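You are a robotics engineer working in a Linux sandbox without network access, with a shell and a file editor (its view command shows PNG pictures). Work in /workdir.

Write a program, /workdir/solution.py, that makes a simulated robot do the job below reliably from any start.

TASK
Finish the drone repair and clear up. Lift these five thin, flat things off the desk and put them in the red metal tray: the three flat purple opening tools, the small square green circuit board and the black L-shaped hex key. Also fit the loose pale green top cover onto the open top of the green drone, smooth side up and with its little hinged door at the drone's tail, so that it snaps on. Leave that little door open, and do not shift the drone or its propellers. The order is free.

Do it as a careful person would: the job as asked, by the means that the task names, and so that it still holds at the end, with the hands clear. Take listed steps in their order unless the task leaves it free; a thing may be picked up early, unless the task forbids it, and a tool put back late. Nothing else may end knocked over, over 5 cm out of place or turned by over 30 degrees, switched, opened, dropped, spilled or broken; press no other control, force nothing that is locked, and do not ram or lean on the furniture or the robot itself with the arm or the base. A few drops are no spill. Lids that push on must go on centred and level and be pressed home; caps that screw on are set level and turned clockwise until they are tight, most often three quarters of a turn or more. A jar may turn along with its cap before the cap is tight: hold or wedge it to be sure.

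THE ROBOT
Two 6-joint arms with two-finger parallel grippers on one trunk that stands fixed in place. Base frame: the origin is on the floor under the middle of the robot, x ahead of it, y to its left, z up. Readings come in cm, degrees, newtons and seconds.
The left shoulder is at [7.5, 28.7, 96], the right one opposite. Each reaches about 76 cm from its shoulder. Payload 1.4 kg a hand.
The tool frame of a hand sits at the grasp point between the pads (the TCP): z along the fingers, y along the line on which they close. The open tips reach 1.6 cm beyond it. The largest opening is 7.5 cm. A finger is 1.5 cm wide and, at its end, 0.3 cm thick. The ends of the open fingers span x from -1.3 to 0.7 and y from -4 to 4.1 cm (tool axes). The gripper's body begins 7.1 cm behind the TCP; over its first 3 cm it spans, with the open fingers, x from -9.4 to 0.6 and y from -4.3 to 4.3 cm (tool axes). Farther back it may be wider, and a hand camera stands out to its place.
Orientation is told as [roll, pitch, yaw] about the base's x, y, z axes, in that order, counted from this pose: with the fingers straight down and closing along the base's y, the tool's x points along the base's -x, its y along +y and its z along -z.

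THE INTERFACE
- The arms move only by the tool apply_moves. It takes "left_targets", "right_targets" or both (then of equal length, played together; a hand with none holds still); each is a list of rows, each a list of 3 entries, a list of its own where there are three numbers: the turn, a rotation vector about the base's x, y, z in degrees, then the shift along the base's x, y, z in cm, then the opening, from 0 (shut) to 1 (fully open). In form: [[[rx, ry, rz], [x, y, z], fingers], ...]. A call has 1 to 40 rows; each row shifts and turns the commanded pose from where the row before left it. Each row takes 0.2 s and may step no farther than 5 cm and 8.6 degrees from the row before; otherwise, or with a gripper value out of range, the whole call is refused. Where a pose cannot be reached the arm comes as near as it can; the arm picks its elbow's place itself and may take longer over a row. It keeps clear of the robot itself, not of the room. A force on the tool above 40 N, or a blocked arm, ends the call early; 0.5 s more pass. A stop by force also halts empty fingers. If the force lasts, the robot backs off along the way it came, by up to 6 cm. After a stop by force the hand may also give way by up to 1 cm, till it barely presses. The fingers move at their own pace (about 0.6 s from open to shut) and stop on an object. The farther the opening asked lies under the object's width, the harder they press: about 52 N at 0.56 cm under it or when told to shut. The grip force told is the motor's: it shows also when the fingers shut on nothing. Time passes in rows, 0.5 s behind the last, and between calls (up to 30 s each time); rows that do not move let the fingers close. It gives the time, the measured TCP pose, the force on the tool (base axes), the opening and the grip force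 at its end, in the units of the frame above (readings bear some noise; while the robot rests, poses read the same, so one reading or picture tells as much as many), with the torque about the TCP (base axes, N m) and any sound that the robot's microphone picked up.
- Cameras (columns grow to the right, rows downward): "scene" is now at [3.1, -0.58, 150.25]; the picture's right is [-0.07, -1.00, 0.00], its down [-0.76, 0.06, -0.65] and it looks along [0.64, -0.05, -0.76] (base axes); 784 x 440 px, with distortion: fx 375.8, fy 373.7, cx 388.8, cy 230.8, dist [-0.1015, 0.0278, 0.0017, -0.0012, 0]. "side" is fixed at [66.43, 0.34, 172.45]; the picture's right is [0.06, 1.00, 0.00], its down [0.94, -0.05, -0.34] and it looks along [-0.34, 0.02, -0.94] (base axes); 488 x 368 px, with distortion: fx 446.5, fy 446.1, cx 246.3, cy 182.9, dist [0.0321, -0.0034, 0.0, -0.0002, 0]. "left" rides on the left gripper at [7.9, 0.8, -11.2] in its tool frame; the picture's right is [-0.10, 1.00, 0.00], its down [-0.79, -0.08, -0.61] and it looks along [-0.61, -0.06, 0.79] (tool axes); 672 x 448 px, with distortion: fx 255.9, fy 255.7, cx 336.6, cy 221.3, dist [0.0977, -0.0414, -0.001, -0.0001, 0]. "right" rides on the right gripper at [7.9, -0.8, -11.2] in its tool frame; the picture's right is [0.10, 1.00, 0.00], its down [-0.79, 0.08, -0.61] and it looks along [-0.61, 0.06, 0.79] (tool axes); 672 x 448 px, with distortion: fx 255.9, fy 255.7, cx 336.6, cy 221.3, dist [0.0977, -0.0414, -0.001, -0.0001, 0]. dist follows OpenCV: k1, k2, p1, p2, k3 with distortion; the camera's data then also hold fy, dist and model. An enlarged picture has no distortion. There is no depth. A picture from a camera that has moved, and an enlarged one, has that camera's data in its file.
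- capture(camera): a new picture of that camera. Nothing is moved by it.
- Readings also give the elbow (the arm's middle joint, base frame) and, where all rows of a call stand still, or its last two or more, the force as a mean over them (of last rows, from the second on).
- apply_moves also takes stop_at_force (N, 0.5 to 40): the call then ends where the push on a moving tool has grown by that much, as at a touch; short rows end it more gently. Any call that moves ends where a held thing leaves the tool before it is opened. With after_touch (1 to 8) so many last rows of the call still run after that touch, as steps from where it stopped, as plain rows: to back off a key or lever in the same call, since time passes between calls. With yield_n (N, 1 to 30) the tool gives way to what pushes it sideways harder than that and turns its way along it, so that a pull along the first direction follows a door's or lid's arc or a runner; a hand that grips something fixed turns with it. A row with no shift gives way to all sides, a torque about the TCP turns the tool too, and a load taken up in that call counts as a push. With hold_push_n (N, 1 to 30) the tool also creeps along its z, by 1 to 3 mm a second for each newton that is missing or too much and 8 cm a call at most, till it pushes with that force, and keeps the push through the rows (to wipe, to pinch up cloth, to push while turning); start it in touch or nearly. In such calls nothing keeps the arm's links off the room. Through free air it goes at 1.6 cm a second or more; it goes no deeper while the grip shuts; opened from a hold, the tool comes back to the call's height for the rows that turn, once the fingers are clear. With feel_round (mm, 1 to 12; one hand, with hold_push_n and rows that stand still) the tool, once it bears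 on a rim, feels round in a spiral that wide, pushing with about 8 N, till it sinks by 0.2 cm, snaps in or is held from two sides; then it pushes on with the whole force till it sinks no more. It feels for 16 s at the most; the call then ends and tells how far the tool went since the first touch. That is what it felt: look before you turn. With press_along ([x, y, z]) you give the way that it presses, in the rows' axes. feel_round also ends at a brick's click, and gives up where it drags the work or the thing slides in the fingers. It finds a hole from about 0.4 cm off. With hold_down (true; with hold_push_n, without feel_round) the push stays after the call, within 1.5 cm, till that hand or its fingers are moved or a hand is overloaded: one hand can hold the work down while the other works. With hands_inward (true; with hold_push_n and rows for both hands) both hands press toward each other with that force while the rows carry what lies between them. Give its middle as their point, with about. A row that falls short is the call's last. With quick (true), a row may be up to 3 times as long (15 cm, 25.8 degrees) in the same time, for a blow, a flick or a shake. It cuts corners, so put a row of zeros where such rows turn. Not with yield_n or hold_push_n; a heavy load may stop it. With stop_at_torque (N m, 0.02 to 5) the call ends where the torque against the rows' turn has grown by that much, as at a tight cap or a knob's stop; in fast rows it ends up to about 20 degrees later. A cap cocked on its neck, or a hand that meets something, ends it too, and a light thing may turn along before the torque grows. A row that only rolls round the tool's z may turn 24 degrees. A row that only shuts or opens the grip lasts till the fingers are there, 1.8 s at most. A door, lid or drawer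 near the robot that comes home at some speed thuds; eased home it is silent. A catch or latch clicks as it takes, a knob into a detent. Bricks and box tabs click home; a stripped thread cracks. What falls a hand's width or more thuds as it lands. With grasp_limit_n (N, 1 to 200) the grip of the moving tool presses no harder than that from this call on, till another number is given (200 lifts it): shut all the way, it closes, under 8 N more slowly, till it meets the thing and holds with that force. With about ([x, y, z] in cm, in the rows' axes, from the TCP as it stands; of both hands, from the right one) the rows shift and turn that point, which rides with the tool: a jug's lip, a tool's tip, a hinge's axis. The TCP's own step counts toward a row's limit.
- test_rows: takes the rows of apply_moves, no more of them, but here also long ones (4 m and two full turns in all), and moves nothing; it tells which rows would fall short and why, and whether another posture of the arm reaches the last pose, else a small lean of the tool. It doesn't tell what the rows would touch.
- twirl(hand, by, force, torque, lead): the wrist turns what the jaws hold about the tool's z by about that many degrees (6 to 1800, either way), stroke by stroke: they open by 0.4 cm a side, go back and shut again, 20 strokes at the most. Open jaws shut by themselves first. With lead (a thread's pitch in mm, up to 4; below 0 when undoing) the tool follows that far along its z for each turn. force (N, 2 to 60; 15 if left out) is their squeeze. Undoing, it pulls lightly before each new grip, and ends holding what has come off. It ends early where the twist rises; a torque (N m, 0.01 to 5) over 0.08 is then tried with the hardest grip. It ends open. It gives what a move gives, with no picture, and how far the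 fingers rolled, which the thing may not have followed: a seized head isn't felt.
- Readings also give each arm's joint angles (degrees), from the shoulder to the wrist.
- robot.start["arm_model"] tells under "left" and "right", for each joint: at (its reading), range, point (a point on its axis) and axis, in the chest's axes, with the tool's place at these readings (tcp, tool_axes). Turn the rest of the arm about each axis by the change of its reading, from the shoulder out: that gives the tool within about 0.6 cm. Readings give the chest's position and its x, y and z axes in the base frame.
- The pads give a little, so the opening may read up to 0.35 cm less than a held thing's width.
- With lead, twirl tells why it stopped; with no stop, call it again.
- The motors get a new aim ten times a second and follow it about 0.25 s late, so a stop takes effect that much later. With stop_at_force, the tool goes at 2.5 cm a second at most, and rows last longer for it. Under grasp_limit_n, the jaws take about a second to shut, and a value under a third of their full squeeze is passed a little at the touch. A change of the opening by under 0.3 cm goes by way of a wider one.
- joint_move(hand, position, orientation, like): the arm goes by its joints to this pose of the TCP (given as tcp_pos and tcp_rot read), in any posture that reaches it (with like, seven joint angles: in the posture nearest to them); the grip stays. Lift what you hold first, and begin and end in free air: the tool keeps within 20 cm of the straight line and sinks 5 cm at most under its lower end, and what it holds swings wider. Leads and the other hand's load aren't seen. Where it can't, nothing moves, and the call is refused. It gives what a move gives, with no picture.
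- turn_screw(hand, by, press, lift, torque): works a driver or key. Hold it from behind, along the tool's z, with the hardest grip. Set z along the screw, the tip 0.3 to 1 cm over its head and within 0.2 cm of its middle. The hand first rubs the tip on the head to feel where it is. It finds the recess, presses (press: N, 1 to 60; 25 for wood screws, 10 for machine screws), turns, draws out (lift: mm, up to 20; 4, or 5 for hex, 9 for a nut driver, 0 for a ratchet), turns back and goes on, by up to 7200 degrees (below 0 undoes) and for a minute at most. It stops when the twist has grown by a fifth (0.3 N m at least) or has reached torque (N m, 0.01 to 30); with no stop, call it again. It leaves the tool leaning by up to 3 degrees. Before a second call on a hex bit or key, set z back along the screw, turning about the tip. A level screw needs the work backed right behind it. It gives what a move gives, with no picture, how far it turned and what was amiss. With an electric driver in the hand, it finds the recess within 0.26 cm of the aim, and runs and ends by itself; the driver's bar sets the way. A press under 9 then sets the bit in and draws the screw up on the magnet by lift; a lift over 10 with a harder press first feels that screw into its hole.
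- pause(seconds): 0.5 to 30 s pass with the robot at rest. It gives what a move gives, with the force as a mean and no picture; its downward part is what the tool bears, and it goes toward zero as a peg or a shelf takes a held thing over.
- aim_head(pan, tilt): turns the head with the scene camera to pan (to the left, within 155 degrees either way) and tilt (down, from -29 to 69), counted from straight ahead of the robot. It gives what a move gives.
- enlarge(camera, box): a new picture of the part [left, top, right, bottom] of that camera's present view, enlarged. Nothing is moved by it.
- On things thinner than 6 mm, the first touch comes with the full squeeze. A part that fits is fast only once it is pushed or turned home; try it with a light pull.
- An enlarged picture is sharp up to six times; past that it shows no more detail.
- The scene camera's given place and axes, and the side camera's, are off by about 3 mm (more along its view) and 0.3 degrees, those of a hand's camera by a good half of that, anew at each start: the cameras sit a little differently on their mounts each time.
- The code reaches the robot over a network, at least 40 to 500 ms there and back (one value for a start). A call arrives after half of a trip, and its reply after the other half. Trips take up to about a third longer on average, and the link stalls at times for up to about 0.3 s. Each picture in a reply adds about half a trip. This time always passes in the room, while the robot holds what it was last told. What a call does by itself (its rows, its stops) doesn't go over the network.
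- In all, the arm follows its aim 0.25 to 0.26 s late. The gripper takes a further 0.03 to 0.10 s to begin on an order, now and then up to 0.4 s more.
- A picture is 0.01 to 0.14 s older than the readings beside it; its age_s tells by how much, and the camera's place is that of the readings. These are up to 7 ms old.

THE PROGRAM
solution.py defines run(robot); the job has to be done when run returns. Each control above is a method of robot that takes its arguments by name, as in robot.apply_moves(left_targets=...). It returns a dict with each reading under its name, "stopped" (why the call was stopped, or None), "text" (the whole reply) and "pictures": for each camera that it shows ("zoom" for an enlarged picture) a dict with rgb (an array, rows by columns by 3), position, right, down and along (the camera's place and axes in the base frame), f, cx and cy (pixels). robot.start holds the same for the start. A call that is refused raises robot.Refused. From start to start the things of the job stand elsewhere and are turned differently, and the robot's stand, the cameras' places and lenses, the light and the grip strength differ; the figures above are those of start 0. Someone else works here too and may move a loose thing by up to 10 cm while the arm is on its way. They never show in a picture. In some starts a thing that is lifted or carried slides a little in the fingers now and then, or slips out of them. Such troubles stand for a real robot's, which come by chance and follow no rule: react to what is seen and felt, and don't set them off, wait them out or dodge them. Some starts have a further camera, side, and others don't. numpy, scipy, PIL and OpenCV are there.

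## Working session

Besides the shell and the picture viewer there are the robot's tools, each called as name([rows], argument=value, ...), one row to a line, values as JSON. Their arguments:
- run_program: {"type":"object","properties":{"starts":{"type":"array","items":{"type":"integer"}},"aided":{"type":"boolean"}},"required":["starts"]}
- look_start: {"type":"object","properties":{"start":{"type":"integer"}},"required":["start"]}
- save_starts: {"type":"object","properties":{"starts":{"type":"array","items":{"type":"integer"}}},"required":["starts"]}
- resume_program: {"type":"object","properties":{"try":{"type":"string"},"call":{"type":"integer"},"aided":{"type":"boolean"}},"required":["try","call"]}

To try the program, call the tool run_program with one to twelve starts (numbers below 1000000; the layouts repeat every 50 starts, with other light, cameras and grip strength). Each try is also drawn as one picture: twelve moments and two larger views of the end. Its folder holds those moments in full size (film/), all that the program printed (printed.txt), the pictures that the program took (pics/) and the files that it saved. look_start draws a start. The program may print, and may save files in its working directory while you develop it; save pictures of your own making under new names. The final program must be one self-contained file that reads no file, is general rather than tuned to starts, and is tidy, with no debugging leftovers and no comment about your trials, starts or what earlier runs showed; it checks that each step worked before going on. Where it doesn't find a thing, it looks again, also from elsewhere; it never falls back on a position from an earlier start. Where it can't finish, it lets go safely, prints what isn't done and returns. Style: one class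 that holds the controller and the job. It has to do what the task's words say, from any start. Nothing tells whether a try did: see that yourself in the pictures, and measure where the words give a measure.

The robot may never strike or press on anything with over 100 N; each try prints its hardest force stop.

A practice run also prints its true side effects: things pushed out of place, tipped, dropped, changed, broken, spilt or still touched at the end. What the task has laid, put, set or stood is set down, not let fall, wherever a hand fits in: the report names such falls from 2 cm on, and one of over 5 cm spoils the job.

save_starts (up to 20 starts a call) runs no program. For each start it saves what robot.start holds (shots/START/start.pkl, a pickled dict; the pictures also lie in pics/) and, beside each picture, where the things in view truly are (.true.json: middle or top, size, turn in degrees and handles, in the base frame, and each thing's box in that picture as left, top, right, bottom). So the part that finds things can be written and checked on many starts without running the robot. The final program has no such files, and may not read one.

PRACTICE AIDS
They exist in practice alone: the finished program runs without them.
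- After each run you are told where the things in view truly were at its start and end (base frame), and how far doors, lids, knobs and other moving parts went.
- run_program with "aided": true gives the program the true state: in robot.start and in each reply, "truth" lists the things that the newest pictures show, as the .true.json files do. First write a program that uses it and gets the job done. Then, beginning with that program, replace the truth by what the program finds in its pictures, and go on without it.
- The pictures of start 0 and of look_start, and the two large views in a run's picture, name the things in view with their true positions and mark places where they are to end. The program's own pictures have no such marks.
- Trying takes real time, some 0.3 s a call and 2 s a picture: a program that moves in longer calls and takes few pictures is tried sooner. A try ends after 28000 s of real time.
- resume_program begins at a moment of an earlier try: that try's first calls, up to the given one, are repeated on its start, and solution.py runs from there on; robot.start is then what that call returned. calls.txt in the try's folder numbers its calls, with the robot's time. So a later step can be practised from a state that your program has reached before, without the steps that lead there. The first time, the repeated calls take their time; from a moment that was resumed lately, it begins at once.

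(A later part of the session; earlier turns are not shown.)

```bash
cd /workdir && sed -n 330,642p src/g_job.py
```

```text
        for name, place in self.stowed.items():
            body = apply(self.tray @ place, THINGS[name].body)
            body[:, 2] = DESK + pile[cells_of(body)].max() + THINGS[name].height
            pile = np.maximum(pile, relief_of(body, 0.4))
        return pile

    # ------------------------------------------------------------ picking up

    def pinches(self, hand, name, place):
        levels = ceilings(self.relief(name, body=on_desk(place)))
        return pinch_options(name, place, self.arms[hand], levels, self.edge, self.holds[name])

    def plan_for_tray(self, hand, name, place):
        """The pinch that also lets the thing be laid in the tray most easily."""
        options, costs, best = self.pinches(hand, name, place), {}, None
        if not options:
            return None
        levels, pile, berths = ceilings(self.relief(name)), self.pile(), berths_in(self.tray, self.arms[hand])
        for option in options[:40]:
            if best and option.cost + 0.9 > best.total:
                break
            if option.width not in costs:
                costs[option.width] = tightness(room(levels, berths, gripper_points(option.width, option.width + RELEASE)))
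            usable = np.isfinite(costs[option.width])
            cost, option.end = best_berth(name, option.hold, berths[usable],
                                          costs[option.width][usable], self.tray, levels, pile)
            option.total = option.cost + cost
            if option.total < (best.total if best else np.inf):
                best = option
        return best

    def plan_for_drone(self, hand, name, place):
        """The pinch that also lets the cover be set on the drone most easily."""
        options = self.pinches(hand, name, place)
        if not options or not on_desk(place):
            return options[0] if options else None
        if room(ceilings(self.relief(name)), [place], THINGS[name].body)[0] < 0.4:
            return None
        levels, width = ceilings(self.relief(name, body=False)), options[0].width
        ends = np.array([self.drone @ SEAT @ inverse(option.hold) for option in options])
        costs = 2 * tightness(room(levels, ends, gripper_points(width, width + RELEASE))) + [option.cost for option in options]
        costs[~within_reach(self.arms[hand], ends)] = np.inf
        return changed(options[costs.argmin()], end=ends[costs.argmin()], total=costs.min()) if costs.min() < np.inf else None

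    def plan(self, name):
        """How to pinch a thing or, where it is hemmed in, how to slide it; with the nearer hand if that can."""
        place, planner = self.loose[name], self.plan_for_drone if name == "cover" else self.plan_for_tray
        for hand in ("left", "right") if name == "cover" or place[1, 3] > 20 else ("right", "left"):
            plan = planner(hand, name, place)
            if not plan and on_desk(place):
                slides = list(slide_options(name, place, self.arms[hand], self.relief(name), self.edge, self.holds[name]))
                freeing = (slide for slide in slides if planner(hand, name, pose(slide.shift) @ place))
                plan = next(chain(freeing, slides), None)
            if plan:
                self.note('plan', name, hand, plan)
                return changed(plan, hand=hand, place=place)
        raise RuntimeError(f"there is no way to get at the {name}")

    def aim(self, name, plan):
        """The plan's tool pose, moved in the desk's plane to where the thing is now seen."""
        moved = self.loose[name] @ inverse(plan.place)
        goal = apply(moved, plan.tool[:3, 3] - (0, 0, TIP))
        return pose((*goal[:2], plan.tool[2, 3]), euler("z", yaw_of(moved)) @ plan.tool[:3, :3])

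    def fetch(self, name):
        """Pick a thing up, first drawing it into the open if need be. Gives the plan that was used."""
        for _ in range(8):
            plan = self.plan(name)
            hand = plan.hand
            self.opening[hand] = FULL_OPENING
            self.travel(hand, raised(plan.tool, HOVER))
            if self.spot(hand, name) > 0.8:
                continue
            self.grip(hand, plan.opening)
            self.lower(hand, self.aim(name, plan), 2.0)
            if self.spot(hand, name) > 0.8:
                self.rise(hand, HOVER - 2.0)
                continue
            goal = self.aim(name, plan)
            self.holds[name].append(plan.hold)
            self.settle(hand, raised(goal, 1.0))
            self.line(hand, raised(goal, -PRESS if on_desk(self.loose[name]) else 0.1), 0.5, touch=True)
            if plan.shift is None:
                self.pinch(name, plan)
                return plan
            self.loose[name] = pose(self.drag(hand, plan.shift)) @ self.loose[name]
            self.rise(hand, HOVER)
            self.grip(hand, FULL_OPENING)
            self.spot(hand, name)
        raise RuntimeError(f"the {name} could not be brought within the fingers")

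    def pinch(self, name, plan):
        hand = plan.hand
        self.note('touch', name, self.tool(hand))
        self.grip(hand, 0, grasp_limit_n=25)
        self.note('shut', name, self.width(hand), self.tool(hand))
        if not max(0.12, plan.width - 0.7) < self.width(hand) < plan.width + 0.6:
            self.grip(hand, plan.opening)
            raise RuntimeError(f"the fingers missed the {name}")
        hold = plan.hold.copy()                                # the fingers centre and align what they close on
        hold[[0, 2], 3] = (inverse(self.tool(hand)) @ self.aim(name, plan) @ hold)[[0, 2], 3]
        place = self.loose.pop(name)
        if on_desk(place):
            self.homes[name] = place
        self.held = SimpleNamespace(hand=hand, name=name, width=plan.width, hold=hold)
        self.check_hold()
        if not on_desk(place):
            self.lift_off_drone()
        elif place[0, 3] < self.edge + 4:                        # away from the desk's edge before it goes up
            self.travel(hand, pose((3, 0, 1.8)) @ self.tool(hand))
        self.rise(hand, max(0.5, plan.tool[2, 3] + HOVER - self.tool(hand)[2, 3]))
        self.check_hold()

    def release(self):
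        hand, self.held = self.held.hand, None
        self.grip(hand, self.width(hand) + RELEASE)
        self.rise(hand, HOVER)
        self.grip(hand, FULL_OPENING)

    def put_back(self):
        """Lay the thing in the hand where it last lay on the desk."""
        hand, name = self.held.hand, self.held.name
        if self.width(hand) > 0.12 and name in self.homes and not (name == "cover" and self.snapped):
            goal = self.homes[name] @ inverse(self.held.hold)
            self.travel(hand, raised(goal, 2))
            self.look(hand)
            self.lower(hand, goal, 0.2)
            self.loose[name] = self.homes[name]
        self.release()

    # ------------------------------------------------------------ the tray

    def stow(self, name):
        plan = self.fetch(name)
        hand = plan.hand
        self.travel(hand, raised(plan.end, HOVER - 0.4))
        self.check_tray()
        berths = berths_in(self.tray, self.arms[hand], heading_of(plan.end, 90) - 90 + np.array([-8, 0, 8]), 0.6)
        levels = ceilings(self.relief())
        costs = tightness(room(levels, berths, gripper_points(plan.width, plan.width + RELEASE)))
        cost, goal = best_berth(name, self.held.hold, berths, costs, self.tray, levels, self.pile())
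        self.note('berth', cost, goal)
        if cost == np.inf:
            raise RuntimeError(f"the {name} does not fit into the tray as it is held")
        self.lower(hand, goal, 2.0)
        self.check_tray()
        self.lower(hand, goal, 0.2)
        place = self.tool(hand) @ self.held.hold
        self.release()
        if not self.seen_in_tray(name, self.look(hand), place):
            raise RuntimeError(f"the {name} is not seen in the tray")

    def check_tray(self):
        tray, score = fit_tray(self.check_hold(), self.tray)
        self.note('tray', score, inverse(self.tray) @ tray)
        if score < 0.4:
            raise RuntimeError("the tray is no longer where it was")
        self.tray = tray

    # ------------------------------------------------------------ the cover

    def fit_cover(self):
        if not on_desk(self.loose["cover"]):
            if self.press_cover("left"):
                return
            self.fetch("cover")
            self.put_back()
        self.inspect_drone("left")
        hand, seat = self.fetch("cover").hand, self.drone @ SEAT
        self.travel(hand, raised(seat @ inverse(self.held.hold), 3))
        self.check_drone()
        self.lower(hand, seat @ inverse(self.held.hold), 1.6)
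        self.check_drone()
        self.creep(hand, seat @ inverse(self.held.hold))
        if self.tool(hand)[2, 2] < -0.95:                      # slanting fingers would shove the drone along
            self.push_home(hand, 0.8)
        self.release()
        if not self.press_cover(hand):
            raise RuntimeError("the cover has not snapped on")

    def look_past_cover(self):
        view = self.check_hold()
        return hiding(view, [apply(self.tool(self.held.hand) @ self.held.hold, THINGS["cover"].body)])

    def check_drone(self):
        shown = arms_shown(self.look_past_cover(), self.drone)
        self.note('arms', shown)
        if shown < 0.4:
            raise RuntimeError("the drone is no longer where it was")

    def lift_off_drone(self):
        """Raise the cover a little, and let go again if the fingers have caught the drone too."""
        hand = self.held.hand
        start = self.tool(hand)
        self.rise(hand, 1.2)
        view = self.look_past_cover()
        self.note('lifted', arms_shown(view, raised(self.drone, 1.2)), arms_shown(view, self.drone))
        if arms_shown(view, raised(self.drone, 1.2)) > arms_shown(view, self.drone):
            self.creep(hand, start)
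            self.release()
            raise RuntimeError("the drone came up with its cover")

    def creep(self, hand, goal):
        """Sink to a pose in small steps, steering all the while; a joint that had to turn back would stick."""
        self.line(hand, raised(goal, 1.0), 0.5)
        for _ in range(12):
            *aside, below = (goal - self.tool(hand))[:3, 3]
            centred = np.linalg.norm(aside) < 0.15
            if self.snapped or below > (-0.15 if centred else 0.1):
                break
            self.shove(hand, np.r_[np.clip(0.6 * np.array(aside), -0.2, 0.2), -0.2 if centred or below < -0.6 else -0.05])

    def inspect_drone(self, hand):
        self.opening[hand] = FULL_OPENING
        self.travel(hand, over(self.arms[hand], self.drone[:3, 3] + (0, 0, 9)))
        drone, score = fit_drone([self.look(hand)], self.drone, NEARLY_LEVEL)
        self.note('drone', score, drone)
        if score < 0.5:
            raise RuntimeError("the drone is no longer where it was")
        self.drone = drone

    def push_home(self, hand, depth, shift=None):
        """Push down little by little until the cover snaps, by so much at the most; and rub it along, if told to."""
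        start = self.tool(hand)[:3, 3]
        for _ in range(round(depth / 0.2)):
            rest = np.zeros(3) if shift is None else (start + shift - self.tool(hand)[:3, 3]) * (1, 1, 0)
            if not self.snapped:
                self.shove(hand, np.clip(0.7 * rest, -0.25, 0.25) - (0, 0, 0.2))
                self.note('down', self.snapped, (self.tool(hand)[:3, 3] - start) @ self.drone[:3, :3])

    def press_cover(self, hand):
        """Whether the cover is fast in its seat; if it only lies there, it is first pressed home from above."""
        seat, middle = self.drone @ SEAT, (-0.3, 0, 1.2)
        self.travel(hand, over(self.arms[hand], apply(raised(seat, HOVER - 1), middle)))
        for _ in range(3):
            place = self.cover_on_drone(hand)
            shift = (apply(seat, middle) - apply(place, middle)) * (1, 1, 0)
            if self.snapped or np.linalg.norm(shift) > 1.5:
                break
            self.grip(hand, 1.5)
            self.lower(hand, over(self.arms[hand], apply(seat, middle) - shift), 0.5)
            self.push_home(hand, 0.8)
            self.push_home(hand, 1.6, shift)
            self.rise(hand, HOVER - 1)
            self.grip(hand, FULL_OPENING)
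        self.seated = self.snapped and distance(seat, self.cover_on_drone(hand)) < 1.2
        return self.seated

    def cover_on_drone(self, hand):
        """Where the cover is seen to lie on the drone."""
        view, seat = self.look(hand), self.drone @ SEAT
        place, score = better(*[fit_cover([view], seat @ pose(shift), NEARLY_LEVEL)
                                for shift in ((0, 0, 0), (0.5, 0, 0), (-0.5, 0, 0), (0, 0.5, 0), (0, -0.5, 0))])
        self.note('seated', score, self.snapped, inverse(seat) @ place)
        if score < 0.35:
            raise RuntimeError("the cover is not seen on the drone")
        return place

    # ------------------------------------------------------------ the whole job

    def next_thing(self):
        """Things that lie in the open come first, so that they make room for the others."""
        def difficulty(name):
            if name not in self.loose:
                return self.failures[name], 3
            return self.failures[name], 2 if name == "cover" else int(not self.pinches("right", name, self.loose[name]))

        return min((name for name in self.missing() if self.failures[name] < TRIES), key=difficulty, default=None)

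    def work(self):
        """Deal with one thing after another."""
        while name := self.next_thing():
            self.failures[name] += 1
            if name not in self.loose:
                self.failures[name] += 2
                self.search(name)
            if name == "cover":
                self.fit_cover()
            elif name in self.loose:
                self.stow(name)
            self.loose.pop(name, None)

    def clear_hands(self):
        """Let go safely of whatever is held, and take both hands out of the way."""
        for _ in range(3):
            try:
                if self.held:
                    self.put_back()
                for hand in PARK:
                    self.park(hand)
                return
            except (RuntimeError, self.robot.Refused) as setback:
                print("Setback:", setback)

    def run(self):
        for _ in range(3 * TRIES):
            try:
                self.take_stock()
                self.work()
                break
            except (RuntimeError, self.robot.Refused) as setback:
                print("Setback:", setback)
                self.note('SETBACK', setback)
            finally:
                self.clear_hands()
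        for name in self.missing():
            print(f"Not done: the {name} is not", "on the drone." if name == "cover" else "in the tray.")
        if not self.missing():
            print("Done: the five things are in the tray and the cover is on the drone.")


def run(robot):
    DroneRepair(robot).run()
```

```bash
cd /workdir && cat src/a_head.py src/d_things.py; cat xdbg.py; cat t11.py; cat sm.py; cat mk.sh
```

```text
"""Fit the top cover on the drone and clear five flat things from the desk into the red tray.

The head camera maps the desk. The hands find their true pose on that map by the
grain of the wood, which makes up for the error in the joints' readings.
Lengths are in cm, angles in degrees, and poses are 4 x 4 matrices.
"""
import re
from itertools import chain, product
from types import SimpleNamespace

import cv2
import numpy as np
from scipy.ndimage import gaussian_filter1d
from scipy.optimize import least_squares, minimize
from scipy.spatial.transform import Rotation

DESK = 75.0                                   # height of the desk
MAP_CORNER = np.array([74.0, 58.0])           # far left corner of the map
MAP_SHAPE = (1000, 2320)
MAP_CELL = 0.05
WOOD = np.array([140.0, 115.0, 85.0])         # the colour that the desk is balanced to
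DOWN = np.diag([-1.0, 1.0, -1.0])             # tool axes with the fingers straight down


def changed(record, **fields):
    return SimpleNamespace(**{**vars(record), **fields})


# ---------------------------------------------------------------- poses

def pose(position=(0, 0, 0), turn=np.eye(3)):
    matrix = np.eye(4)
    matrix[:3, :3], matrix[:3, 3] = turn, position
    return matrix


def euler(axes, angles):
    return Rotation.from_euler(axes, angles, degrees=True).as_matrix()


def flat_pose(x, y, yaw, z=DESK):
    return pose((x, y, z), euler("z", yaw))


def apply(matrix, points):
    return np.asarray(points, float) @ matrix[:3, :3].T + matrix[:3, 3]


def inverse(matrix):
    return pose(-matrix[:3, :3].T @ matrix[:3, 3], matrix[:3, :3].T)


def turn_vector(turn):
    return Rotation.from_matrix(turn).as_rotvec(degrees=True)


def yaw_of(matrix):
    return np.degrees(np.arctan2(matrix[1, 0], matrix[0, 0]))


def wrap(angle, period=360):
    return (angle + period / 2) % period - period / 2


def nudged(matrix, step):
    """The pose shifted by step[:3] and turned by step[3:] about its own origin."""
    turn = Rotation.from_rotvec(step[3:], degrees=True).as_matrix()
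    return pose(matrix[:3, 3] + step[:3], turn @ matrix[:3, :3])


def raised(matrix, height):
    return pose((0, 0, height)) @ matrix


def difference(goal, now):
    """The step that nudged() needs to get from now to goal."""
    return np.r_[goal[:3, 3] - now[:3, 3], turn_vector(goal[:3, :3] @ now[:3, :3].T)]


def distance(goal, now):
    """How far apart two poses are, ten degrees counting as a cm."""
    return np.linalg.norm(difference(goal, now) * [1, 1, 1, 0.1, 0.1, 0.1])


# ---------------------------------------------------------------- the flat things
# Each has a colour, the outline of that colour, any further part, how skewed a pinch it bears,
# and places to pinch it: x, y, the direction square to the pinch, and the width there.

def flat_thing(colour, height, outline, pinches, skew=0, blade=()):
    corners = np.array(outline, np.float32)
    grid = slab((-6, 6), (-4, 4), (0, 0), 0.1)
    depth = np.array([cv2.pointPolygonTest(corners, (float(x), float(y)), True) for x, y, _ in grid])
    steel = slab(*blade, (0, 0), 0.3) if blade else np.zeros((0, 3))
    return SimpleNamespace(colour=colour, height=height, pinches=pinches, skew=skew, blade=steel,
                           inside=grid[(depth > 0.04) & (depth < 0.55)][::3], around=grid[np.abs(depth + 0.35) < 0.1][::3],
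                           body=np.r_[trace([np.c_[np.r_[corners, corners[:1]], np.zeros(len(corners) + 1)]], 0.5)[0],
                                      np.c_[corners, np.zeros(len(corners))], grid[depth > 0.6][::53], steel[::2]])


THINGS = {
    "hex key": flat_thing("steel", 0.5, [(4.75, 3.35), (4.25, 3.35), (4.25, 0.7), (3.8, 0.25), (-4.75, 0.25), (-4.75, -0.25),
                                   (4.05, -0.25), (4.75, 0.45)],
                          [(1.0, 0, 0, 0.5), (-0.4, 0, 0, 0.5), (2.0, 0, 0, 0.5)], skew=9),
    "wedge": flat_thing("purple", 0.4, [(4.25, 0.27), (-1.8, 0.82), (-3.0, 0.75), (-4.27, 0.43), (-4.15, -1.02), (4.3, -0.27)],
                        [(-2.5, 0, 0, 1.65), (-2.0, 0, 0, 1.65), (-2.9, -0.05, 0, 1.65)], skew=3),
    "pry tool": flat_thing("purple", 0.4, [(4.35, 0), (3.7, 0.38), (-3.7, 0.38), (-4.35, 0), (-3.7, -0.38), (3.7, -0.38)],
                           [(0, 0, 0, 0.75), (1.3, 0, 0, 0.75), (-1.3, 0, 0, 0.75)]),
    "case opener": flat_thing("purple", 0.4, [(3.2, 1.07), (-0.85, 1.07), (-0.85, -1.07), (3.55, -1.07)],
                              [(0.6, 0, 0, 2.15), (1.6, 0, 0, 2.15)], skew=3, blade=((-3.6, -1.0), (-0.6, 0.6))),
    "board": flat_thing("green", 0.3, [(2.4, 2.2), (-2.4, 2.2), (-2.4, -2.2), (2.4, -2.2)],
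                        [(0, 0, 0, 4.4), (0, 0, 90, 4.8)]),
}
THINGS["cover"] = SimpleNamespace(height=1.3, skew=0, pinches=[(-1.52, 0.4, 0, 5.4)],
                                  body=np.r_[trace(COVER_EDGE + COVER_DOOR, 0.5)[0], slab((-6, 5), (-1.5, 1.5), (1, 1), 0.8)])
OVER = pose(turn=np.diag([1.0, -1.0, -1.0]))               # turns a flat thing on its back


def on_desk(place):
    return place[2, 3] < DESK + 1.5


def laid_flat(place, height):
    return flat_pose(*place[:2, 3], yaw_of(place), height) @ (OVER if place[2, 2] < 0 else np.eye(4))


def thing_layers(name):
    thing = THINGS[name]
    layers = [(thing.colour, thing.inside, 1.0), (thing.colour, thing.around, -1.0)]
    if len(thing.blade):
        return [(colour, points, 0.85 * weight) for colour, points, weight in layers] + [("grey", thing.blade, 0.15)]
    if name == "hex key":                                  # its short arm tells it from tweezers and cables
        return [(colour, points[part], 0.5 * weight) for colour, points, weight in layers
                for part in (points[:, 1] > 0.8, points[:, 1] <= 0.8)]
    return layers


def fit_thing(name, view, guess, visible=0.3):
    """Refine the pose of a thing. Also gives how well it matches (1 at best), if such a share is visible."""
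    if name == "cover":
        return fit_cover([view], guess, NEARLY_LEVEL)
    height = guess[2, 3] - DESK + 0.3
    top, layers = colour_masks(view, guess[:3, 3], 8, height, 1), thing_layers(name)

    def placed(step):
        return nudged(guess, np.r_[step[:2], 0, 0, 0, 10 * step[2]])

    def misfit(step):
        total = weights = 0
        for colour, points, weight in layers:
            pixels = project(top, apply(raised(placed(step), 0.3), points))
            total += weight * np.nan_to_num(sample(top.masks[colour], pixels)).mean()
            weights += abs(weight) * np.nan_to_num(sample(top.masks["seen"], pixels)).mean() / 2
        return -total / max(weights, visible) + 0.01 * np.sum(step ** 2)

    fit = minimize(misfit, np.zeros(3), method="Nelder-Mead",
                   options={"initial_simplex": np.r_[np.zeros((1, 3)), 0.25 * np.eye(3)], "xatol": 0.01})
    return placed(fit.x), -fit.fun


def find_thing(name, view, centre, radius, height=0.0):
    """Search for a thing; a flat one may lie either way up."""
    if name == "cover":
        return find_cover(view, centre, radius, height)
    top = colour_masks(view, centre, radius, height + 0.3, 2)
    symmetric = name in ("board", "pry tool")
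    fits = []
    for side in (np.eye(4),) if symmetric else (np.eye(4), OVER):
        layers = [(colour, apply(side, points), weight) for colour, points, weight in thing_layers(name)]
        guess = best_match(top, layers, range(0, 180 if symmetric else 360, 6), 6.5)[1]
        fits.append(fit_thing(name, view, raised(guess, height) @ side, 0.8))
    return better(*fits)



import pickle, time
np.set_printoptions(precision=2,suppress=True,linewidth=170)
def pp(T): return ' '.join('%.2f'%x for x in T[:3,3])+' | '+' '.join('%.1f'%x for x in Rotation.from_matrix(T[:3,:3]).as_euler('xyz',degrees=True))
def tp(T):
    a=Rotation.from_matrix(T[:3,:3]@DOWN).as_euler('ZYX',degrees=True); return ' '.join('%.2f'%x for x in apply(T,(0,0,TIP)))+' h%.0f t%.0f s%.0f'%(a[0],-a[1],a[2])
def fmt(x):
    if isinstance(x,np.ndarray) and x.shape==(4,4): return '['+pp(x)+']'
    if isinstance(x,SimpleNamespace):
        if x.shift is not None: return 'SLIDE '+tp(x.tool)+' by '+str(x.shift)
        if not hasattr(x,'end'): return tp(x.tool)
        return '%s op%.1f cost %.1f/%.1f -> %s'%(tp(x.tool),x.opening,x.cost,x.total,tp(x.end))
    if isinstance(x,(float,np.floating)): return '%.2f'%x
    return str(x)
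class X(DroneRepair):
    n=0
    def save(s,name,v):
        w=SimpleNamespace(**{k:x for k,x in vars(v).items() if k!='grain'}); w.rgb=v.rgb.clip(0,255).astype(np.uint8); pickle.dump(w,open(name+'.v','wb'))
    def note(s,*a):
        with open('log.txt','a') as f: print('%4.0f L%02d'%(s.state['t'],s.n),*[fmt(x) for x in a],file=f)
    def survey(s):
        super().survey(); s.save('chart%02d'%s.n,s.chart)
    def look(s,h):
        before=s.tool(h); s.n+=1
        v=super().look(h); v.tool=s.tool(h); v.joints=s.joints(h); v.before=before; v.held=s.held and dict(vars(s.held)); v.tray=s.tray; v.drone=s.drone; v.loose=dict(s.loose); v.width=s.width(h); v.hand=h
        s.save('l%02d'%s.n,v); return v
    def send(s,h,*a,**k):
        try: super().send(h,*a,**k)
        finally:
            if s.state.get('heard') or s.state['stopped']: s.note('EVENT',s.state.get('heard'),s.state['stopped'],tp(s.tool(h)))
def run(robot):
    t=time.process_time(); s=X(robot); s.run(); print('snapped',s.snapped,'t',s.state['t'],'cpu %.0f'%(time.process_time()-t))
def _drag(s,h,shift):
    a=s.tool(h); d=DroneRepair.drag(s,h,shift); s.note('drag',shift,d,tp(a),'->',tp(s.tool(h)),'lag',s.lag[h]); return d
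X.drag=_drag
import sys,time,os; os.environ['OMP_NUM_THREADS']=os.environ['OPENBLAS_NUM_THREADS']='1'
exec(open('/workdir/solution.py').read())
from sv import lv
for i in sys.argv[1:]:
    st=pickle.load(open(f'/workdir/shots/{i}/start.pkl','rb'))
    s=X(SimpleNamespace(start=st)); s.note=lambda *a: print('  ',*[fmt(x) for x in a]) if a[0]=='plan' and (a[1]=='cover' or a[3].shift is not None or a[3].total>7.5 or a[2]=='left') else None
    def survey():
        s.chart=lv(f'/workdir/tmp/chart{i}.v'); s.chart.hidden=cv2.dilate(np.uint8(~s.chart.seen), np.ones((5, 5))); s.edge,s.clutter=study_desk(s.chart)
    s.survey=survey
    t=time.time(); s.take_stock(); print(i,'stock %.1f s'%(time.time()-t),len(s.loose),'edge %.1f'%s.edge); t=time.time()
    while s.loose:
        name=s.next_thing(); s.failures[name]=9
        try:
            p=s.plan(name)
            for _ in range(3):
              if p.shift is not None:
                s.loose[name]=pose(p.shift)@s.loose[name]; p=s.plan(name)
            if p.shift is None and name!='cover': s.stowed[name]=inverse(s.tray)@p.end@p.hold
        except RuntimeError as e: print('  ',e)
        s.loose.pop(name)
    print('   plan %.1f s'%(time.time()-t))
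import sys,glob,re
# summary of the logs of a run: only what is unusual
for d in sorted(glob.glob('runs/'+sys.argv[1]+'*'),key=lambda d:int(d.split('start')[1])):
    print('==',d); 
    try: L=open(d+'/log.txt').read().splitlines()
    except: continue
    for l in L:
        w=l.split(); k=w[2]; m=re.search(r' (-?\d\.\d\d)( \[| True| False|$)',l); sc=float(m.group(1)) if m else 1
        show= k in('SETBACK','UNLOCATED','search') or k=='EVENT' and 'snap' not in l or 'SLIDE' in l or k in('spot','stock','drone','tray','arms','seated') and sc<0.62 or k in('hold','in') and sc<0.42
        if len(sys.argv)>2 and re.search(sys.argv[2],l): show=True
        if show: print(re.sub(r'; the commanded.*one','',l)[:140])
cd /workdir; (cat src/[a-g]_*.py; [ -n "$1" ] && cat $1) > solution.py; python3 -m py_compile solution.py
```

```bash
cd /workdir && cat src/b_cam.py src/c_shapes.py; cat sv.py dev.py; ls shots; cat t22.py t21.py t23.py
```

```text
# ---------------------------------------------------------------- cameras

def make_view(picture):
    axes = Rotation.from_matrix(np.array([picture["right"], picture["down"], picture["along"]]).T)
    lens = np.array([[picture["f"], 0, picture["cx"]],
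                     [0, picture.get("fy", picture["f"]), picture["cy"]], [0, 0, 1.0]])
    return SimpleNamespace(rgb=np.asarray(picture["rgb"], np.float32), lens=lens, hidden=None, on_red=False,
                           pose=pose(picture["position"], axes.as_matrix()),
                           dist=np.array(picture.get("dist", np.zeros(5)), float))


def project(view, points):
    local = apply(inverse(view.pose), points)
    depth = np.maximum(local[..., 2], 1e-3)
    x, y = local[..., 0] / depth, local[..., 1] / depth
    k1, k2, p1, p2 = view.dist[:4]
    r2 = np.minimum(x * x + y * y, 2.6)
    radial = 1 + k1 * r2 + k2 * r2 * r2
    x, y = (x * radial + 2 * p1 * x * y + p2 * (r2 + 2 * x * x),
            y * radial + p1 * (r2 + 2 * y * y) + 2 * p2 * x * y)
    return np.stack([view.lens[0, 0] * x + view.lens[0, 2], view.lens[1, 1] * y + view.lens[1, 2]], -1)


def sight_lines(view, pixels):
    flat = cv2.undistortPoints(np.asarray(pixels, float).reshape(-1, 1, 2), view.lens, view.dist)
    return np.c_[flat.reshape(-1, 2), np.ones(len(flat))]


def on_plane(camera, lines, height=DESK):
    rays = lines @ camera[:3, :3].T
    return camera[:3, 3] + rays * ((height - camera[2, 3]) / rays[:, 2])[:, None]


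def to_world(view, pixels, height=DESK):
    return on_plane(view.pose, sight_lines(view, pixels), height)


def top_view(views, corner, shape, cell, height=DESK):
    """Views from one place, redrawn as one that looks straight down; far is up and left is left."""
    eye = views[0].pose[:3, 3]
    focal = (eye[2] - height) / cell
    lens = np.array([[focal, 0, (corner[1] - eye[1]) / cell], [0, focal, (corner[0] - eye[0]) / cell], [0, 0, 1]])
    rows, columns = np.meshgrid(np.arange(1.5, shape[0], 4), np.arange(1.5, shape[1], 4), indexing="ij")
    grid = np.stack([corner[0] - cell * rows, corner[1] - cell * columns, np.full_like(rows, height)], -1)
    total, weights = np.zeros((*shape, 3), np.float32), np.zeros(shape, np.float32)
    for view in views:
        source = cv2.resize(project(view, grid).astype(np.float32), shape[::-1])
        u, v = source[..., 0], source[..., 1]
        high, wide = view.rgb.shape[:2]
        weight = np.clip(np.minimum(np.minimum(u, wide - 2 - u), np.minimum(v, high - 2 - v)) - 1, 0, 40) ** 2
        if view.hidden is not None:
            weight *= cv2.remap(view.hidden, source, None, cv2.INTER_NEAREST) == 0
        total += cv2.remap(view.rgb, source, None, cv2.INTER_CUBIC) * weight[..., None]
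        weights += weight
    rgb = np.maximum(total / np.maximum(weights, 1e-6)[..., None], 0)
    return SimpleNamespace(rgb=rgb, seen=weights > 0, lens=lens, dist=np.zeros(5), cell=cell, hidden=None,
                           on_red=False, pose=pose(eye, [[0, -1, 0], [-1, 0, 0], [0, 0, -1]]))


def patch(views, centre, radius, cell, height=DESK):
    size = 4 * round(radius / cell / 2)
    return top_view(views, np.asarray(centre[:2]) + size * cell / 2, (size, size), cell, height)


def sample(image, pixels):
    pixels = np.asarray(pixels, np.float32)
    values = cv2.remap(image, pixels.reshape(len(pixels), -1, 2), None, cv2.INTER_LINEAR, borderValue=np.nan)
    return values.reshape(pixels.shape[:-1] + image.shape[2:])


def hiding(view, solids):
    """A copy of the view in which convex solids, given by points, are blanked out."""
    hidden = np.zeros(view.rgb.shape[:2], np.uint8) if view.hidden is None else view.hidden.copy()
    for solid in solids:
        pixels = project(view, solid).clip(-9000, 9000).round().astype(np.int32)
        cv2.fillConvexPoly(hidden, cv2.convexHull(pixels), 1)
    return changed(view, hidden=hidden)


def grain(rgb):
    grey = np.log(cv2.cvtColor(rgb, cv2.COLOR_RGB2GRAY) + 8)
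    return np.clip(cv2.GaussianBlur(grey, (0, 0), 1.0) - cv2.GaussianBlur(grey, (0, 0), 4), -0.1, 0.1)


def match_grain(view, chart, search, stride, half=24):
    """Pairs of pixels in the view and places on the desk that show the same grain."""
    ahead = to_world(view, [[view.lens[0, 2], view.lens[1, 2] * 0.7]])[0]
    top = patch([view], ahead, 18, MAP_CELL)
    texture = grain(top.rgb)
    offset = np.round(project(chart, to_world(top, [[0, 0]]))[0]).astype(int)
    here, there = [], []
    for row in range(half + 4, len(texture) - half - 4, stride):
        for column in range(half + 4, len(texture) - half - 4, stride):
            box = np.s_[row - half:row + half, column - half:column + half]
            u, v = offset + (column, row) - half - search
            reach = 2 * (half + search)
            window = chart.grain[max(v, 0):max(v + reach, 0), max(u, 0):max(u + reach, 0)]
            if not top.seen[box].all() or min(window.shape) < 2 * half + 4:
                continue
            score = cv2.matchTemplate(window, texture[box], cv2.TM_CCOEFF_NORMED)
            _, best, _, (i, j) = cv2.minMaxLoc(score)
            if best > 0.3 and 0 < j < score.shape[0] - 1 and 0 < i < score.shape[1] - 1:
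                sides = np.array([[score[j, i - 1], score[j - 1, i]], [score[j, i + 1], score[j + 1, i]]])
                fine = 0.5 * (sides[0] - sides[1]) / (sides.sum(0) - 2 * best - 1e-9)
                u, v = max(u, 0) + i + half, max(v, 0) + j + half
                if chart.bare[v, u]:
                    there.append(fine + (u, v))
                    here.append((column, row))
    if len(here) < 8:
        return np.zeros((0, 2)), np.zeros((0, 3))
    return project(view, to_world(top, here)), to_world(chart, there)


def locate(view, chart, stride, searches=((60, 0.15), (6, 0.05))):
    """The view's true pose and the gain that matches its colours to the map, or None."""
    guess, view = view.pose, changed(view)
    for search, tolerance in searches:
        pixels, places = match_grain(view, chart, search, stride)
        good = np.zeros(0, bool)
        if len(pixels):
            lines = sight_lines(view, pixels)
            good = cv2.findHomography(lines[:, :2], places[:, :2], cv2.RANSAC, tolerance, maxIters=5000)[1].ravel() > 0
        if good.sum() < 14:
            return None
        start = view.pose
        fit = least_squares(lambda step: (on_plane(nudged(start, step), lines[good]) - places[good])[:, :2].ravel(),
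                            np.zeros(6), loss="soft_l1", f_scale=0.02)
        view.pose = nudged(start, fit.x)
    if fit.fun.std() > 0.04 or np.linalg.norm(difference(view.pose, guess)[3:]) > 10:
        return None
    ratio = sample(chart.rgb, project(chart, places[good])) / (sample(view.rgb, pixels[good]) + 1)
    return view.pose, np.nanmedian(ratio, axis=0).astype(np.float32)


def make_chart(views):
    chart = top_view(views, MAP_CORNER, MAP_SHAPE, MAP_CELL)
    chart.rgb *= (WOOD / np.median(chart.rgb[340:660:4, ::4].reshape(-1, 3), axis=0)).astype(np.float32)
    chart.grain = grain(chart.rgb)
    chart.bare = cv2.blur(np.float32(colours(chart.rgb)["wood"]), (48, 48)) > 0.5
    chart.hidden = cv2.dilate(np.uint8(~chart.seen), np.ones((5, 5)))
    return chart


# ---------------------------------------------------------------- shapes
# The drone and its cover are described with x toward the nose, y to the left and z above the desk.

DRONE_RIM = [
    [(-6.01, -3.26, 2.7), (-4.48, -3.34, 2.8), (-3.47, -2.32, 3.11), (0.42, -2.35, 3.12)],
    [(2.9, -3.14, 3.36), (4.14, -2.99, 3.51), (5.37, -2.84, 3.51), (6.05, -2.47, 3.5), (6.71, -1.8, 3.55),
     (6.81, -1.14, 3.54), (6.9, 1.0, 3.55), (6.67, 1.94, 3.58), (6.04, 2.64, 3.57), (5.47, 2.96, 3.57),
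     (4.18, 3.16, 3.48), (2.93, 3.33, 3.33)],
    [(0.39, 2.6, 3.11), (-1.37, 2.31, 3.11), (-3.38, 2.27, 3.11), (-4.44, 3.33, 2.83), (-5.78, 3.24, 2.74)],
    [(-5.46, 1.92, 3.29), (-5.51, -1.78, 3.31)]]
DRONE_ARMS = [[(2.1, 3.3, 3.1), (4.2, 8.4, 3.5)], [(2.1, -3.3, 3.1), (4.2, -8.4, 3.5)],
              [(-4.7, 3.9, 1.6), (-8.4, 8.8, 1.7)], [(-4.5, -3.9, 1.6), (-8.2, -8.9, 1.7)]]
DRONE_MOTORS = [[(4.35, 8.8, 4.7), (4.4, 9.0, 0.3)], [(4.35, -8.8, 4.7), (4.4, -9.0, 0.3)],
                [(-8.57, 8.95, 2.6), (-8.57, 8.95, 1.7)], [(-8.32, -9.17, 2.6), (-8.32, -9.17, 1.7)]]
DRONE_BLADES = [[(4.5, 9.2, 5.1), (1.5, 4.8, 5.0)], [(4.7, 8.3, 5.3), (1.1, 4.1, 5.2)],
                [(4.3, -8.6, 5.2), (9.3, -8.0, 5.1)], [(4.9, -9.3, 5.2), (4.8, -14.5, 5.1)],
                [(-8.0, 9.2, 3.1), (-7.6, 3.7, 3.0)], [(-8.7, 8.6, 3.1), (-10.7, 3.9, 3.1)],
                [(-8.4, -9.0, 3.1), (-3.0, -9.6, 3.0)], [(-8.0, -9.9, 3.1), (-9.2, -15.0, 3.0)]]
COVER_EDGE = [
    [(-5.79, -2.05, 0.48), (-4.85, -3.42, 0.1), (-3.74, -3.44, 0.1), (-2.53, -2.34, 0.27), (-1.32, -2.34, 0.21),
     (-0.33, -2.53, 0.2), (0.76, -3.56, 0.14), (2.56, -3.47, 0.06), (4.2, -3.06, 0.12), (5.79, -2.19, 0.25),
     (6.26, -1.0, 0.33), (6.24, 0.69, 0.4), (6.05, 2.3, 0.42), (4.97, 3.15, 0.4), (2.6, 3.48, 0.37),
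     (0.8, 3.5, 0.42), (-0.18, 2.54, 0.37)],
    [(-0.01, 3.17, 0.45), (-2.43, 3.23, 0.48), (-3.74, 4.51, 0.49), (-5.25, 4.4, 0.46)]]
COVER_DOOR = [[(-6.01, 2.38, 1.48), (-6.59, 2.55, 1.53), (-8.41, 2.51, 1.67), (-8.65, 2.35, 1.62),
               (-8.49, -1.6, 1.54), (-8.36, -2.11, 1.45), (-6.57, -1.91, 1.38), (-6.13, -1.82, 1.36)]]
COVER_FROM_TAIL = [                           # its silhouette as seen from low behind
    [(-5.75, -2.14, 0.47), (-4.84, -3.45, 0.1), (-3.29, -3.22, 0.6), (-1.47, -2.28, 0.63), (-0.47, -2.48, 0.3),
     (0.83, -3.59, 0.14), (3.17, -3.28, 0.38), (4.96, -2.66, 0.59), (5.73, -1.42, 1.04), (6.28, 1.61, 0.97),
     (5.66, 2.91, 0.74), (4.06, 3.24, 0.52), (2.38, 3.48, 0.37), (0.9, 3.54, 0.42), (0.28, 3.08, 0.44)],
    [(-0.15, 3.16, 0.44), (-2.3, 3.24, 0.44), (-3.51, 4.53, 0.53), (-5.15, 4.45, 0.43)],
    [(-7.66, 2.53, 1.53), (-8.24, 2.62, 1.59), (-8.59, 2.3, 1.33), (-8.62, 0.15, 1.29), (-8.45, -1.89, 1.24),
     (-8.12, -2.08, 1.51), (-6.69, -1.93, 1.4)]]
TRAY_HALF = np.array([6.15, 4.94])            # to the middle of the rim
TRAY_HEIGHT = 3.35
TRAY_FLOOR = 0.2
TRAY_RIM = [[(a * x, a * y, TRAY_HEIGHT) for x, y in side] for a in (1, -1)
            for side in (((TRAY_HALF[0], -4), (TRAY_HALF[0], 4)), ((5.2, TRAY_HALF[1]), (-5.2, TRAY_HALF[1])))]


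def trace(lines, step=0.25):
    """Points along polylines, and the direction of the line at each."""
    points, directions = [], []
    for line in lines:
        line = np.array(line, float)
        for start, span in zip(line, np.diff(line, axis=0)):
            length = np.linalg.norm(span)
            count = max(1, round(length / step))
            points += [start + span * (i + 0.5) / count for i in range(count)]
            directions += [span / length] * count
    return np.array(points), np.array(directions)


def slab(xs, ys, zs, step=0.5):
    """Points that fill a box."""
    axes = [np.linspace(low, high, 1 + int(np.ceil((high - low) / step))) for low, high in (xs, ys, zs)]
    return np.stack(np.meshgrid(*axes, indexing="ij"), -1).reshape(-1, 3)


def colours(rgb, on_red=False):
    """Masks of the colours that matter, in a picture balanced to the wood. The tray dims them."""
    r, g, b = np.moveaxis(np.log(cv2.GaussianBlur(rgb, (0, 0), 1.0).clip(0) + 5), -1, 0)
    dark = (np.maximum(r, g) < 4.0) & (g - r > -0.4)
    thin = cv2.morphologyEx(b - r, cv2.MORPH_TOPHAT, np.ones((11, 11), np.uint8))
    return {"steel": (thin > 0.1) & (g < 4.5) & (g - r > -0.7) & (b - g < 0.1),
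            "pale": (g - r > 0.02) & (g - r < 0.24) & (b - g < -0.1) & (g > 4.0),
            "green": (g - r > -0.03) & (b - g < -0.02) & (on_red | (g > 3.5)),
            "purple": (r - g > 0.13) & (b - g > 0.1 * (r - g)) & (r > (3.2 if on_red else 3.5)),
            "red": (g - r < -0.55) & (b - g < 0.08) & (r > 3.4),
            "blue": (b - r > 0.3) & (g > r),
            "wood": (np.abs(g - r + 0.2) < 0.1) & (np.abs(b - g + 0.3) < 0.12) & (r > 4.2),
            "grey": dark | (np.abs(g - r) < 0.17) & (np.abs(b - g) < 0.19),
            "dark": dark}


def greenness(rgb):
    return rgb[..., 1] - 0.82 * rgb[..., 0]


def whiteness(rgb):
    return 0.5 * np.ascontiguousarray(rgb[..., 2])


def best_match(top, layers, yaws, radius):
    """The flat pose at which points agree best with colour masks; layers are (colour, points, weight)."""
    height = top.pose[2, 3] - top.lens[0, 0] * top.cell
    half = int(radius / top.cell)
    best = (-np.inf, None)
    for yaw in yaws:
        kernels = {colour: np.zeros((2 * half + 1, 2 * half + 1), np.float32) for colour, _, _ in layers}
        for colour, points, weight in layers:
            cells = np.round(half - (points @ euler("z", yaw).T)[:, :2] / top.cell).astype(int)
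            np.add.at(kernels[colour], (cells[:, 0], cells[:, 1]), weight / len(cells))
        score = sum(cv2.filter2D(top.masks[colour], -1, kernel, borderType=cv2.BORDER_CONSTANT)
                    for colour, kernel in kernels.items())
        _, value, _, pixel = cv2.minMaxLoc(score)
        if value > best[0]:
            best = (value, flat_pose(*to_world(top, [pixel], height)[0, :2], yaw))
    return best


def colour_masks(view, centre, radius, height, shrink=3):
    """Soft colour masks of a part of the desk as seen from above, in cells of shrink mm."""
    fine = patch([view], centre, radius, 0.1, DESK + height)
    seen = cv2.erode(np.uint8(fine.seen), np.ones((3, 3), np.uint8)) > 0
    masks = {colour: cv2.GaussianBlur((mask & seen).astype(np.float32), (0, 0), 0.55 * shrink + 0.3)
             for colour, mask in dict(colours(fine.rgb, view.on_red), seen=seen).items()}
    return SimpleNamespace(lens=fine.lens / [[shrink], [shrink], [1]], dist=fine.dist, pose=fine.pose, cell=0.1 * shrink,
                           masks={colour: mask[::shrink, ::shrink].copy() for colour, mask in masks.items()})


def better(*fits):
    """Of pairs of a pose and its score, the best."""
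    return max(fits, key=lambda fit: fit[1])


def find_line(view, image, points, directions, reach, ridge):
    """Where a ridge or a falling edge crosses each point's normal: pixel, normal in 1/cm, strength."""
    pixels = project(view, points)
    along = project(view, points + 0.05 * directions) - pixels
    along /= np.linalg.norm(along, axis=1, keepdims=True) + 1e-9
    normal = np.c_[-along[:, 1], along[:, 0]]
    scale = view.lens[0, 0] / apply(inverse(view.pose), points)[:, 2:]
    steps = np.arange(-reach - 0.1, reach + 0.105, 0.01)
    across = pixels[:, None] + (normal * scale)[:, None] * steps[:, None]
    profile = np.mean([sample(image, across + (side * along * scale)[:, None]) for side in (-0.06, 0, 0.06)], 0)
    if ridge:
        response = -40 * gaussian_filter1d(profile, 4, order=2, mode="nearest")
    else:
        response = -7.5 * gaussian_filter1d(profile, 3, order=1, mode="nearest")
    response = np.nan_to_num(response)[:, 10:-10]
    peak, strength = response.argmax(1), response.max(1)
    strength[(peak == 0) | (peak == response.shape[1] - 1) | np.isnan(profile).any(1)] = 0
    return pixels + normal * scale * steps[10:-10][peak, None], normal / scale, strength


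def fit_lines(views, lines, feature, ridge, guess, stiffness, reaches=(0.5, 0.3, 0.15, 0.1), all_round=True):
    """Fit the pose of polylines to the views. Also gives the share of them that the pictures bear out."""
    model, model_directions = trace(lines)
    images = [feature(view.rgb) if view.hidden is None else np.where(view.hidden, np.float32("nan"), feature(view.rgb))
              for view in views]
    step = np.zeros(6)
    for reach in reaches:
        now = nudged(guess, step)
        points, directions = apply(now, model), model_directions @ now[:3, :3].T
        found, expected = [], 0
        for view, image in zip(views, images):
            pixels, normals, strength = find_line(view, image, points, directions, reach, ridge)
            sight = view.pose[:3, 3] - points
            facing = np.sum(np.cross(directions, now[:3, 2]) * sight, 1) / np.linalg.norm(sight, axis=1)
            shown = (all_round | (facing > -0.35)) & ~np.isnan(sample(image, project(view, points)))
            use = shown & (strength > 3)
            found.append((view, model[use], pixels[use], normals[use]))
            expected += shown.sum()

        def misses(trial):
            moved = nudged(guess, trial)
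            return np.concatenate([np.sum((project(view, apply(moved, part)) - pixels) * normals, 1)
                                   for view, part, pixels, normals in found])

        def cost(trial):
            soft = max(0.025, reach / 5)
            miss = misses(trial) / soft
            return np.r_[soft * np.sign(miss) * np.sqrt(np.log1p(miss ** 2)), trial * stiffness]

        step = least_squares(cost, step, max_nfev=15).x
    return nudged(guess, step), np.sum(np.abs(misses(step)) < 0.06) / max(expected, 40)


ON_DESK = np.array([0.01, 0.01, 2, 0.3, 0.3, 0.002])       # stiffness of a fit, per cm and per degree
NEARLY_LEVEL = np.array([0.01, 0.01, 0.1, 0.02, 0.02, 0.002])


def fit_drone(views, guess, stiffness=ON_DESK, **more):
    return fit_lines(views, DRONE_RIM, greenness, True, guess, stiffness, **more)


def fit_cover(views, guess, stiffness=ON_DESK, **more):
    ahead, side, up = apply(inverse(guess), views[0].pose[:3, 3])
    from_tail = -ahead > max(1.3 * up, 3 * abs(side))
    lines = COVER_FROM_TAIL if from_tail else COVER_EDGE + COVER_DOOR
    return fit_lines(views, lines, greenness, False, guess, stiffness, all_round=from_tail, **more)


def find_drone(view, centre, radius):
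    top = colour_masks(view, centre, radius, 3.0)
    inside = slab((-4.5, 5.5), (-1.5, 1.5), (0, 0))
    beside = np.r_[slab((-2.5, 0), (4.5, 7), (0, 0)), slab((-2.5, 0), (-7, -4.5), (0, 0)), slab((9, 10), (-3, 3), (0, 0))]
    layers = [("pale", trace(DRONE_RIM + DRONE_ARMS)[0], 1), ("pale", np.r_[inside, beside], -1),
              ("dark", inside, 0.4)]
    guess = best_match(top, layers, range(0, 360, 4), 13)[1]
    return better(*[fit_drone([view], guess @ flat_pose(0, 0, yaw, 0)) for yaw in (0, -3, 3, 180)])


def arms_shown(view, drone):
    """The share of the drone's arms in view that are seen where its pose puts them."""
    pixels = project(view, apply(drone, trace(DRONE_ARMS, 0.1)[0]))
    pale = sample(np.where(view.hidden, np.float32("nan"), np.float32(colours(view.rgb)["green"])), pixels)
    return np.nansum(pale) / max(np.isfinite(pale).sum(), 30)


def find_cover(view, centre, radius, height=0.0):
    top = colour_masks(view, centre, radius, height + 0.5)
    points, directions = trace(COVER_EDGE + COVER_DOOR)
    outward = np.cross(directions, (0, 0, 1))
    layers = [("pale", np.r_[points - 0.4 * outward, slab((-7, 5), (-1.5, 1.5), (0, 0))], 1),
              ("pale", points + 0.6 * outward, -1)]
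    score, guess = best_match(top, layers, range(0, 360, 5), 11)
    found, share = fit_cover([view], raised(guess, height))
    return found, share * (score > 0.5)


def fit_tray(view, guess):
    return fit_lines([view], TRAY_RIM, whiteness, True, guess, ON_DESK, (0.9, 0.5, 0.2, 0.1))


def find_tray(view, centre, radius):
    top = colour_masks(view, centre, radius, TRAY_HEIGHT)
    rim = trace(TRAY_RIM)[0]
    layers = [("red", np.r_[rim * 0.88, slab((-5, 5), (-4, 4), (0, 0), 1.0)], 1), ("red", rim, -0.6),
              ("red", rim * 1.6, -0.3)]
    score, guess = best_match(top, layers, range(0, 180, 4), 13)
    found, share = fit_tray(view, guess)
    if share < 0.8:                                        # shadows along its walls can pass for the rim
        found, share = better(*[fit_tray(view, pose((x, y, 0)) @ guess) for x in (-2.4, -1.2, 0, 1.2, 2.4) for y in (-1.2, 0, 1.2)])
    return found, share * (score > 0.3)

from dev import *
import sys
def lv(f):
    v=pickle.load(open(f,'rb')); v.rgb=v.rgb.astype(np.float32); v.on_red=False; return v
if __name__=='__main__':
    ims=[]
    for f in sys.argv[3:]:
        im=bgr(lv(f)); cv2.putText(im,os.path.basename(f),(3,14),0,0.5,(0,255,255)); ims.append(im)
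    mont(ims,int(sys.argv[1]),'tmp/m.png',float(sys.argv[2]))
import glob,pickle,os,time
for f in sorted(glob.glob('/workdir/src/[a-f]_*.py')): exec(compile(open(f).read(),f,'exec'))
from m import mont
def ldv(f):
    r=pickle.load(open(f,'rb')); v=make_view(list(r['pictures'].values())[-1]); v.state=r.get('state'); return v
def chart_of(d):
    c=make_chart([ldv(f) for f in sorted(glob.glob(d+'/map_*.pkl'))]); return c
def truth_of(d): return pickle.load(open(d+'/truth.pkl','rb'))
def bgr(v): return np.ascontiguousarray(np.clip(v.rgb if hasattr(v,'rgb') else v,0,255).astype(np.uint8)[...,::-1])
def dots(im,v,P,col=(0,0,255),k=1):
    for u in project(v,P):
        if np.abs(u).max()<5000: cv2.circle(im,(int((u[0]+.5)*k*16-8),int((u[1]+.5)*k*16-8)),16,col,-1,cv2.LINE_AA,4)
    return im
np.set_printoptions(precision=2,suppress=True,linewidth=170)
0
1
10
11
12
13
14
15
16
17
18
19
2
20
21
22
23
24
25
26
27
28
29
3
30
31
32
33
34
35
36
37
38
39
4
5
6
7
8
9
# looks with tray and drone drawn where they are believed to be: t22.py cols scale run n...
from sv import *
import sys
ims=[]
for n in sys.argv[4:]:
    v=lv(f'runs/{sys.argv[3]}/l{int(n):02d}.v'); im=bgr(255*(v.rgb/255).clip(0,1)**0.8)
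    dots(im,v,apply(v.tray,trace(TRAY_RIM,0.6)[0]),(255,255,0)); dots(im,v,apply(v.drone,trace(DRONE_RIM+DRONE_ARMS+DRONE_BLADES,0.6)[0]),(0,0,255))
    if v.held: dots(im,v,apply(v.tool@v.held['hold'],THINGS[v.held['name']].body),(0,255,255))
    cv2.putText(im,n,(3,24),0,0.9,(0,255,255),2); ims.append(im)
mont(ims,int(sys.argv[1]),'tmp/m.png',float(sys.argv[2]))
# looks with the expected body of the held thing drawn in: t21.py cols k run:n ...
from sv import *
import sys
ims=[];k=float(sys.argv[2])
for a in sys.argv[3:]:
    run,n=a.split(':'); v=lv(f'runs/{run}/l{int(n):02d}.v')
    im=cv2.resize(bgr(255*(v.rgb/255).clip(0,1)**0.7),None,fx=k,fy=k,interpolation=cv2.INTER_CUBIC)
    if v.held: dots(im,v,apply(v.tool@v.held['hold'],THINGS[v.held['name']].body),(0,255,255),k)
    c=project(v,apply(v.tool,(0,0,TIP)))*k; x=int(np.clip(c[0]-190,0,im.shape[1]-380)); y=int(np.clip(c[1]-190,0,im.shape[0]-340))
    im=im[y:y+340,x:x+380].copy(); cv2.putText(im,a,(3,14),0,0.5,(0,255,255)); ims.append(im)
mont(ims,int(sys.argv[1]),'tmp/m.png',1)
exec(open('/workdir/solution.py').read())
from sv import lv
import sys
for n in sys.argv[2:]:
    v=lv(f'runs/{sys.argv[1]}/l{int(n):02d}.v'); print(n,tp(v.tool),'j',v.joints,'corr',difference(v.tool,v.before))
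```

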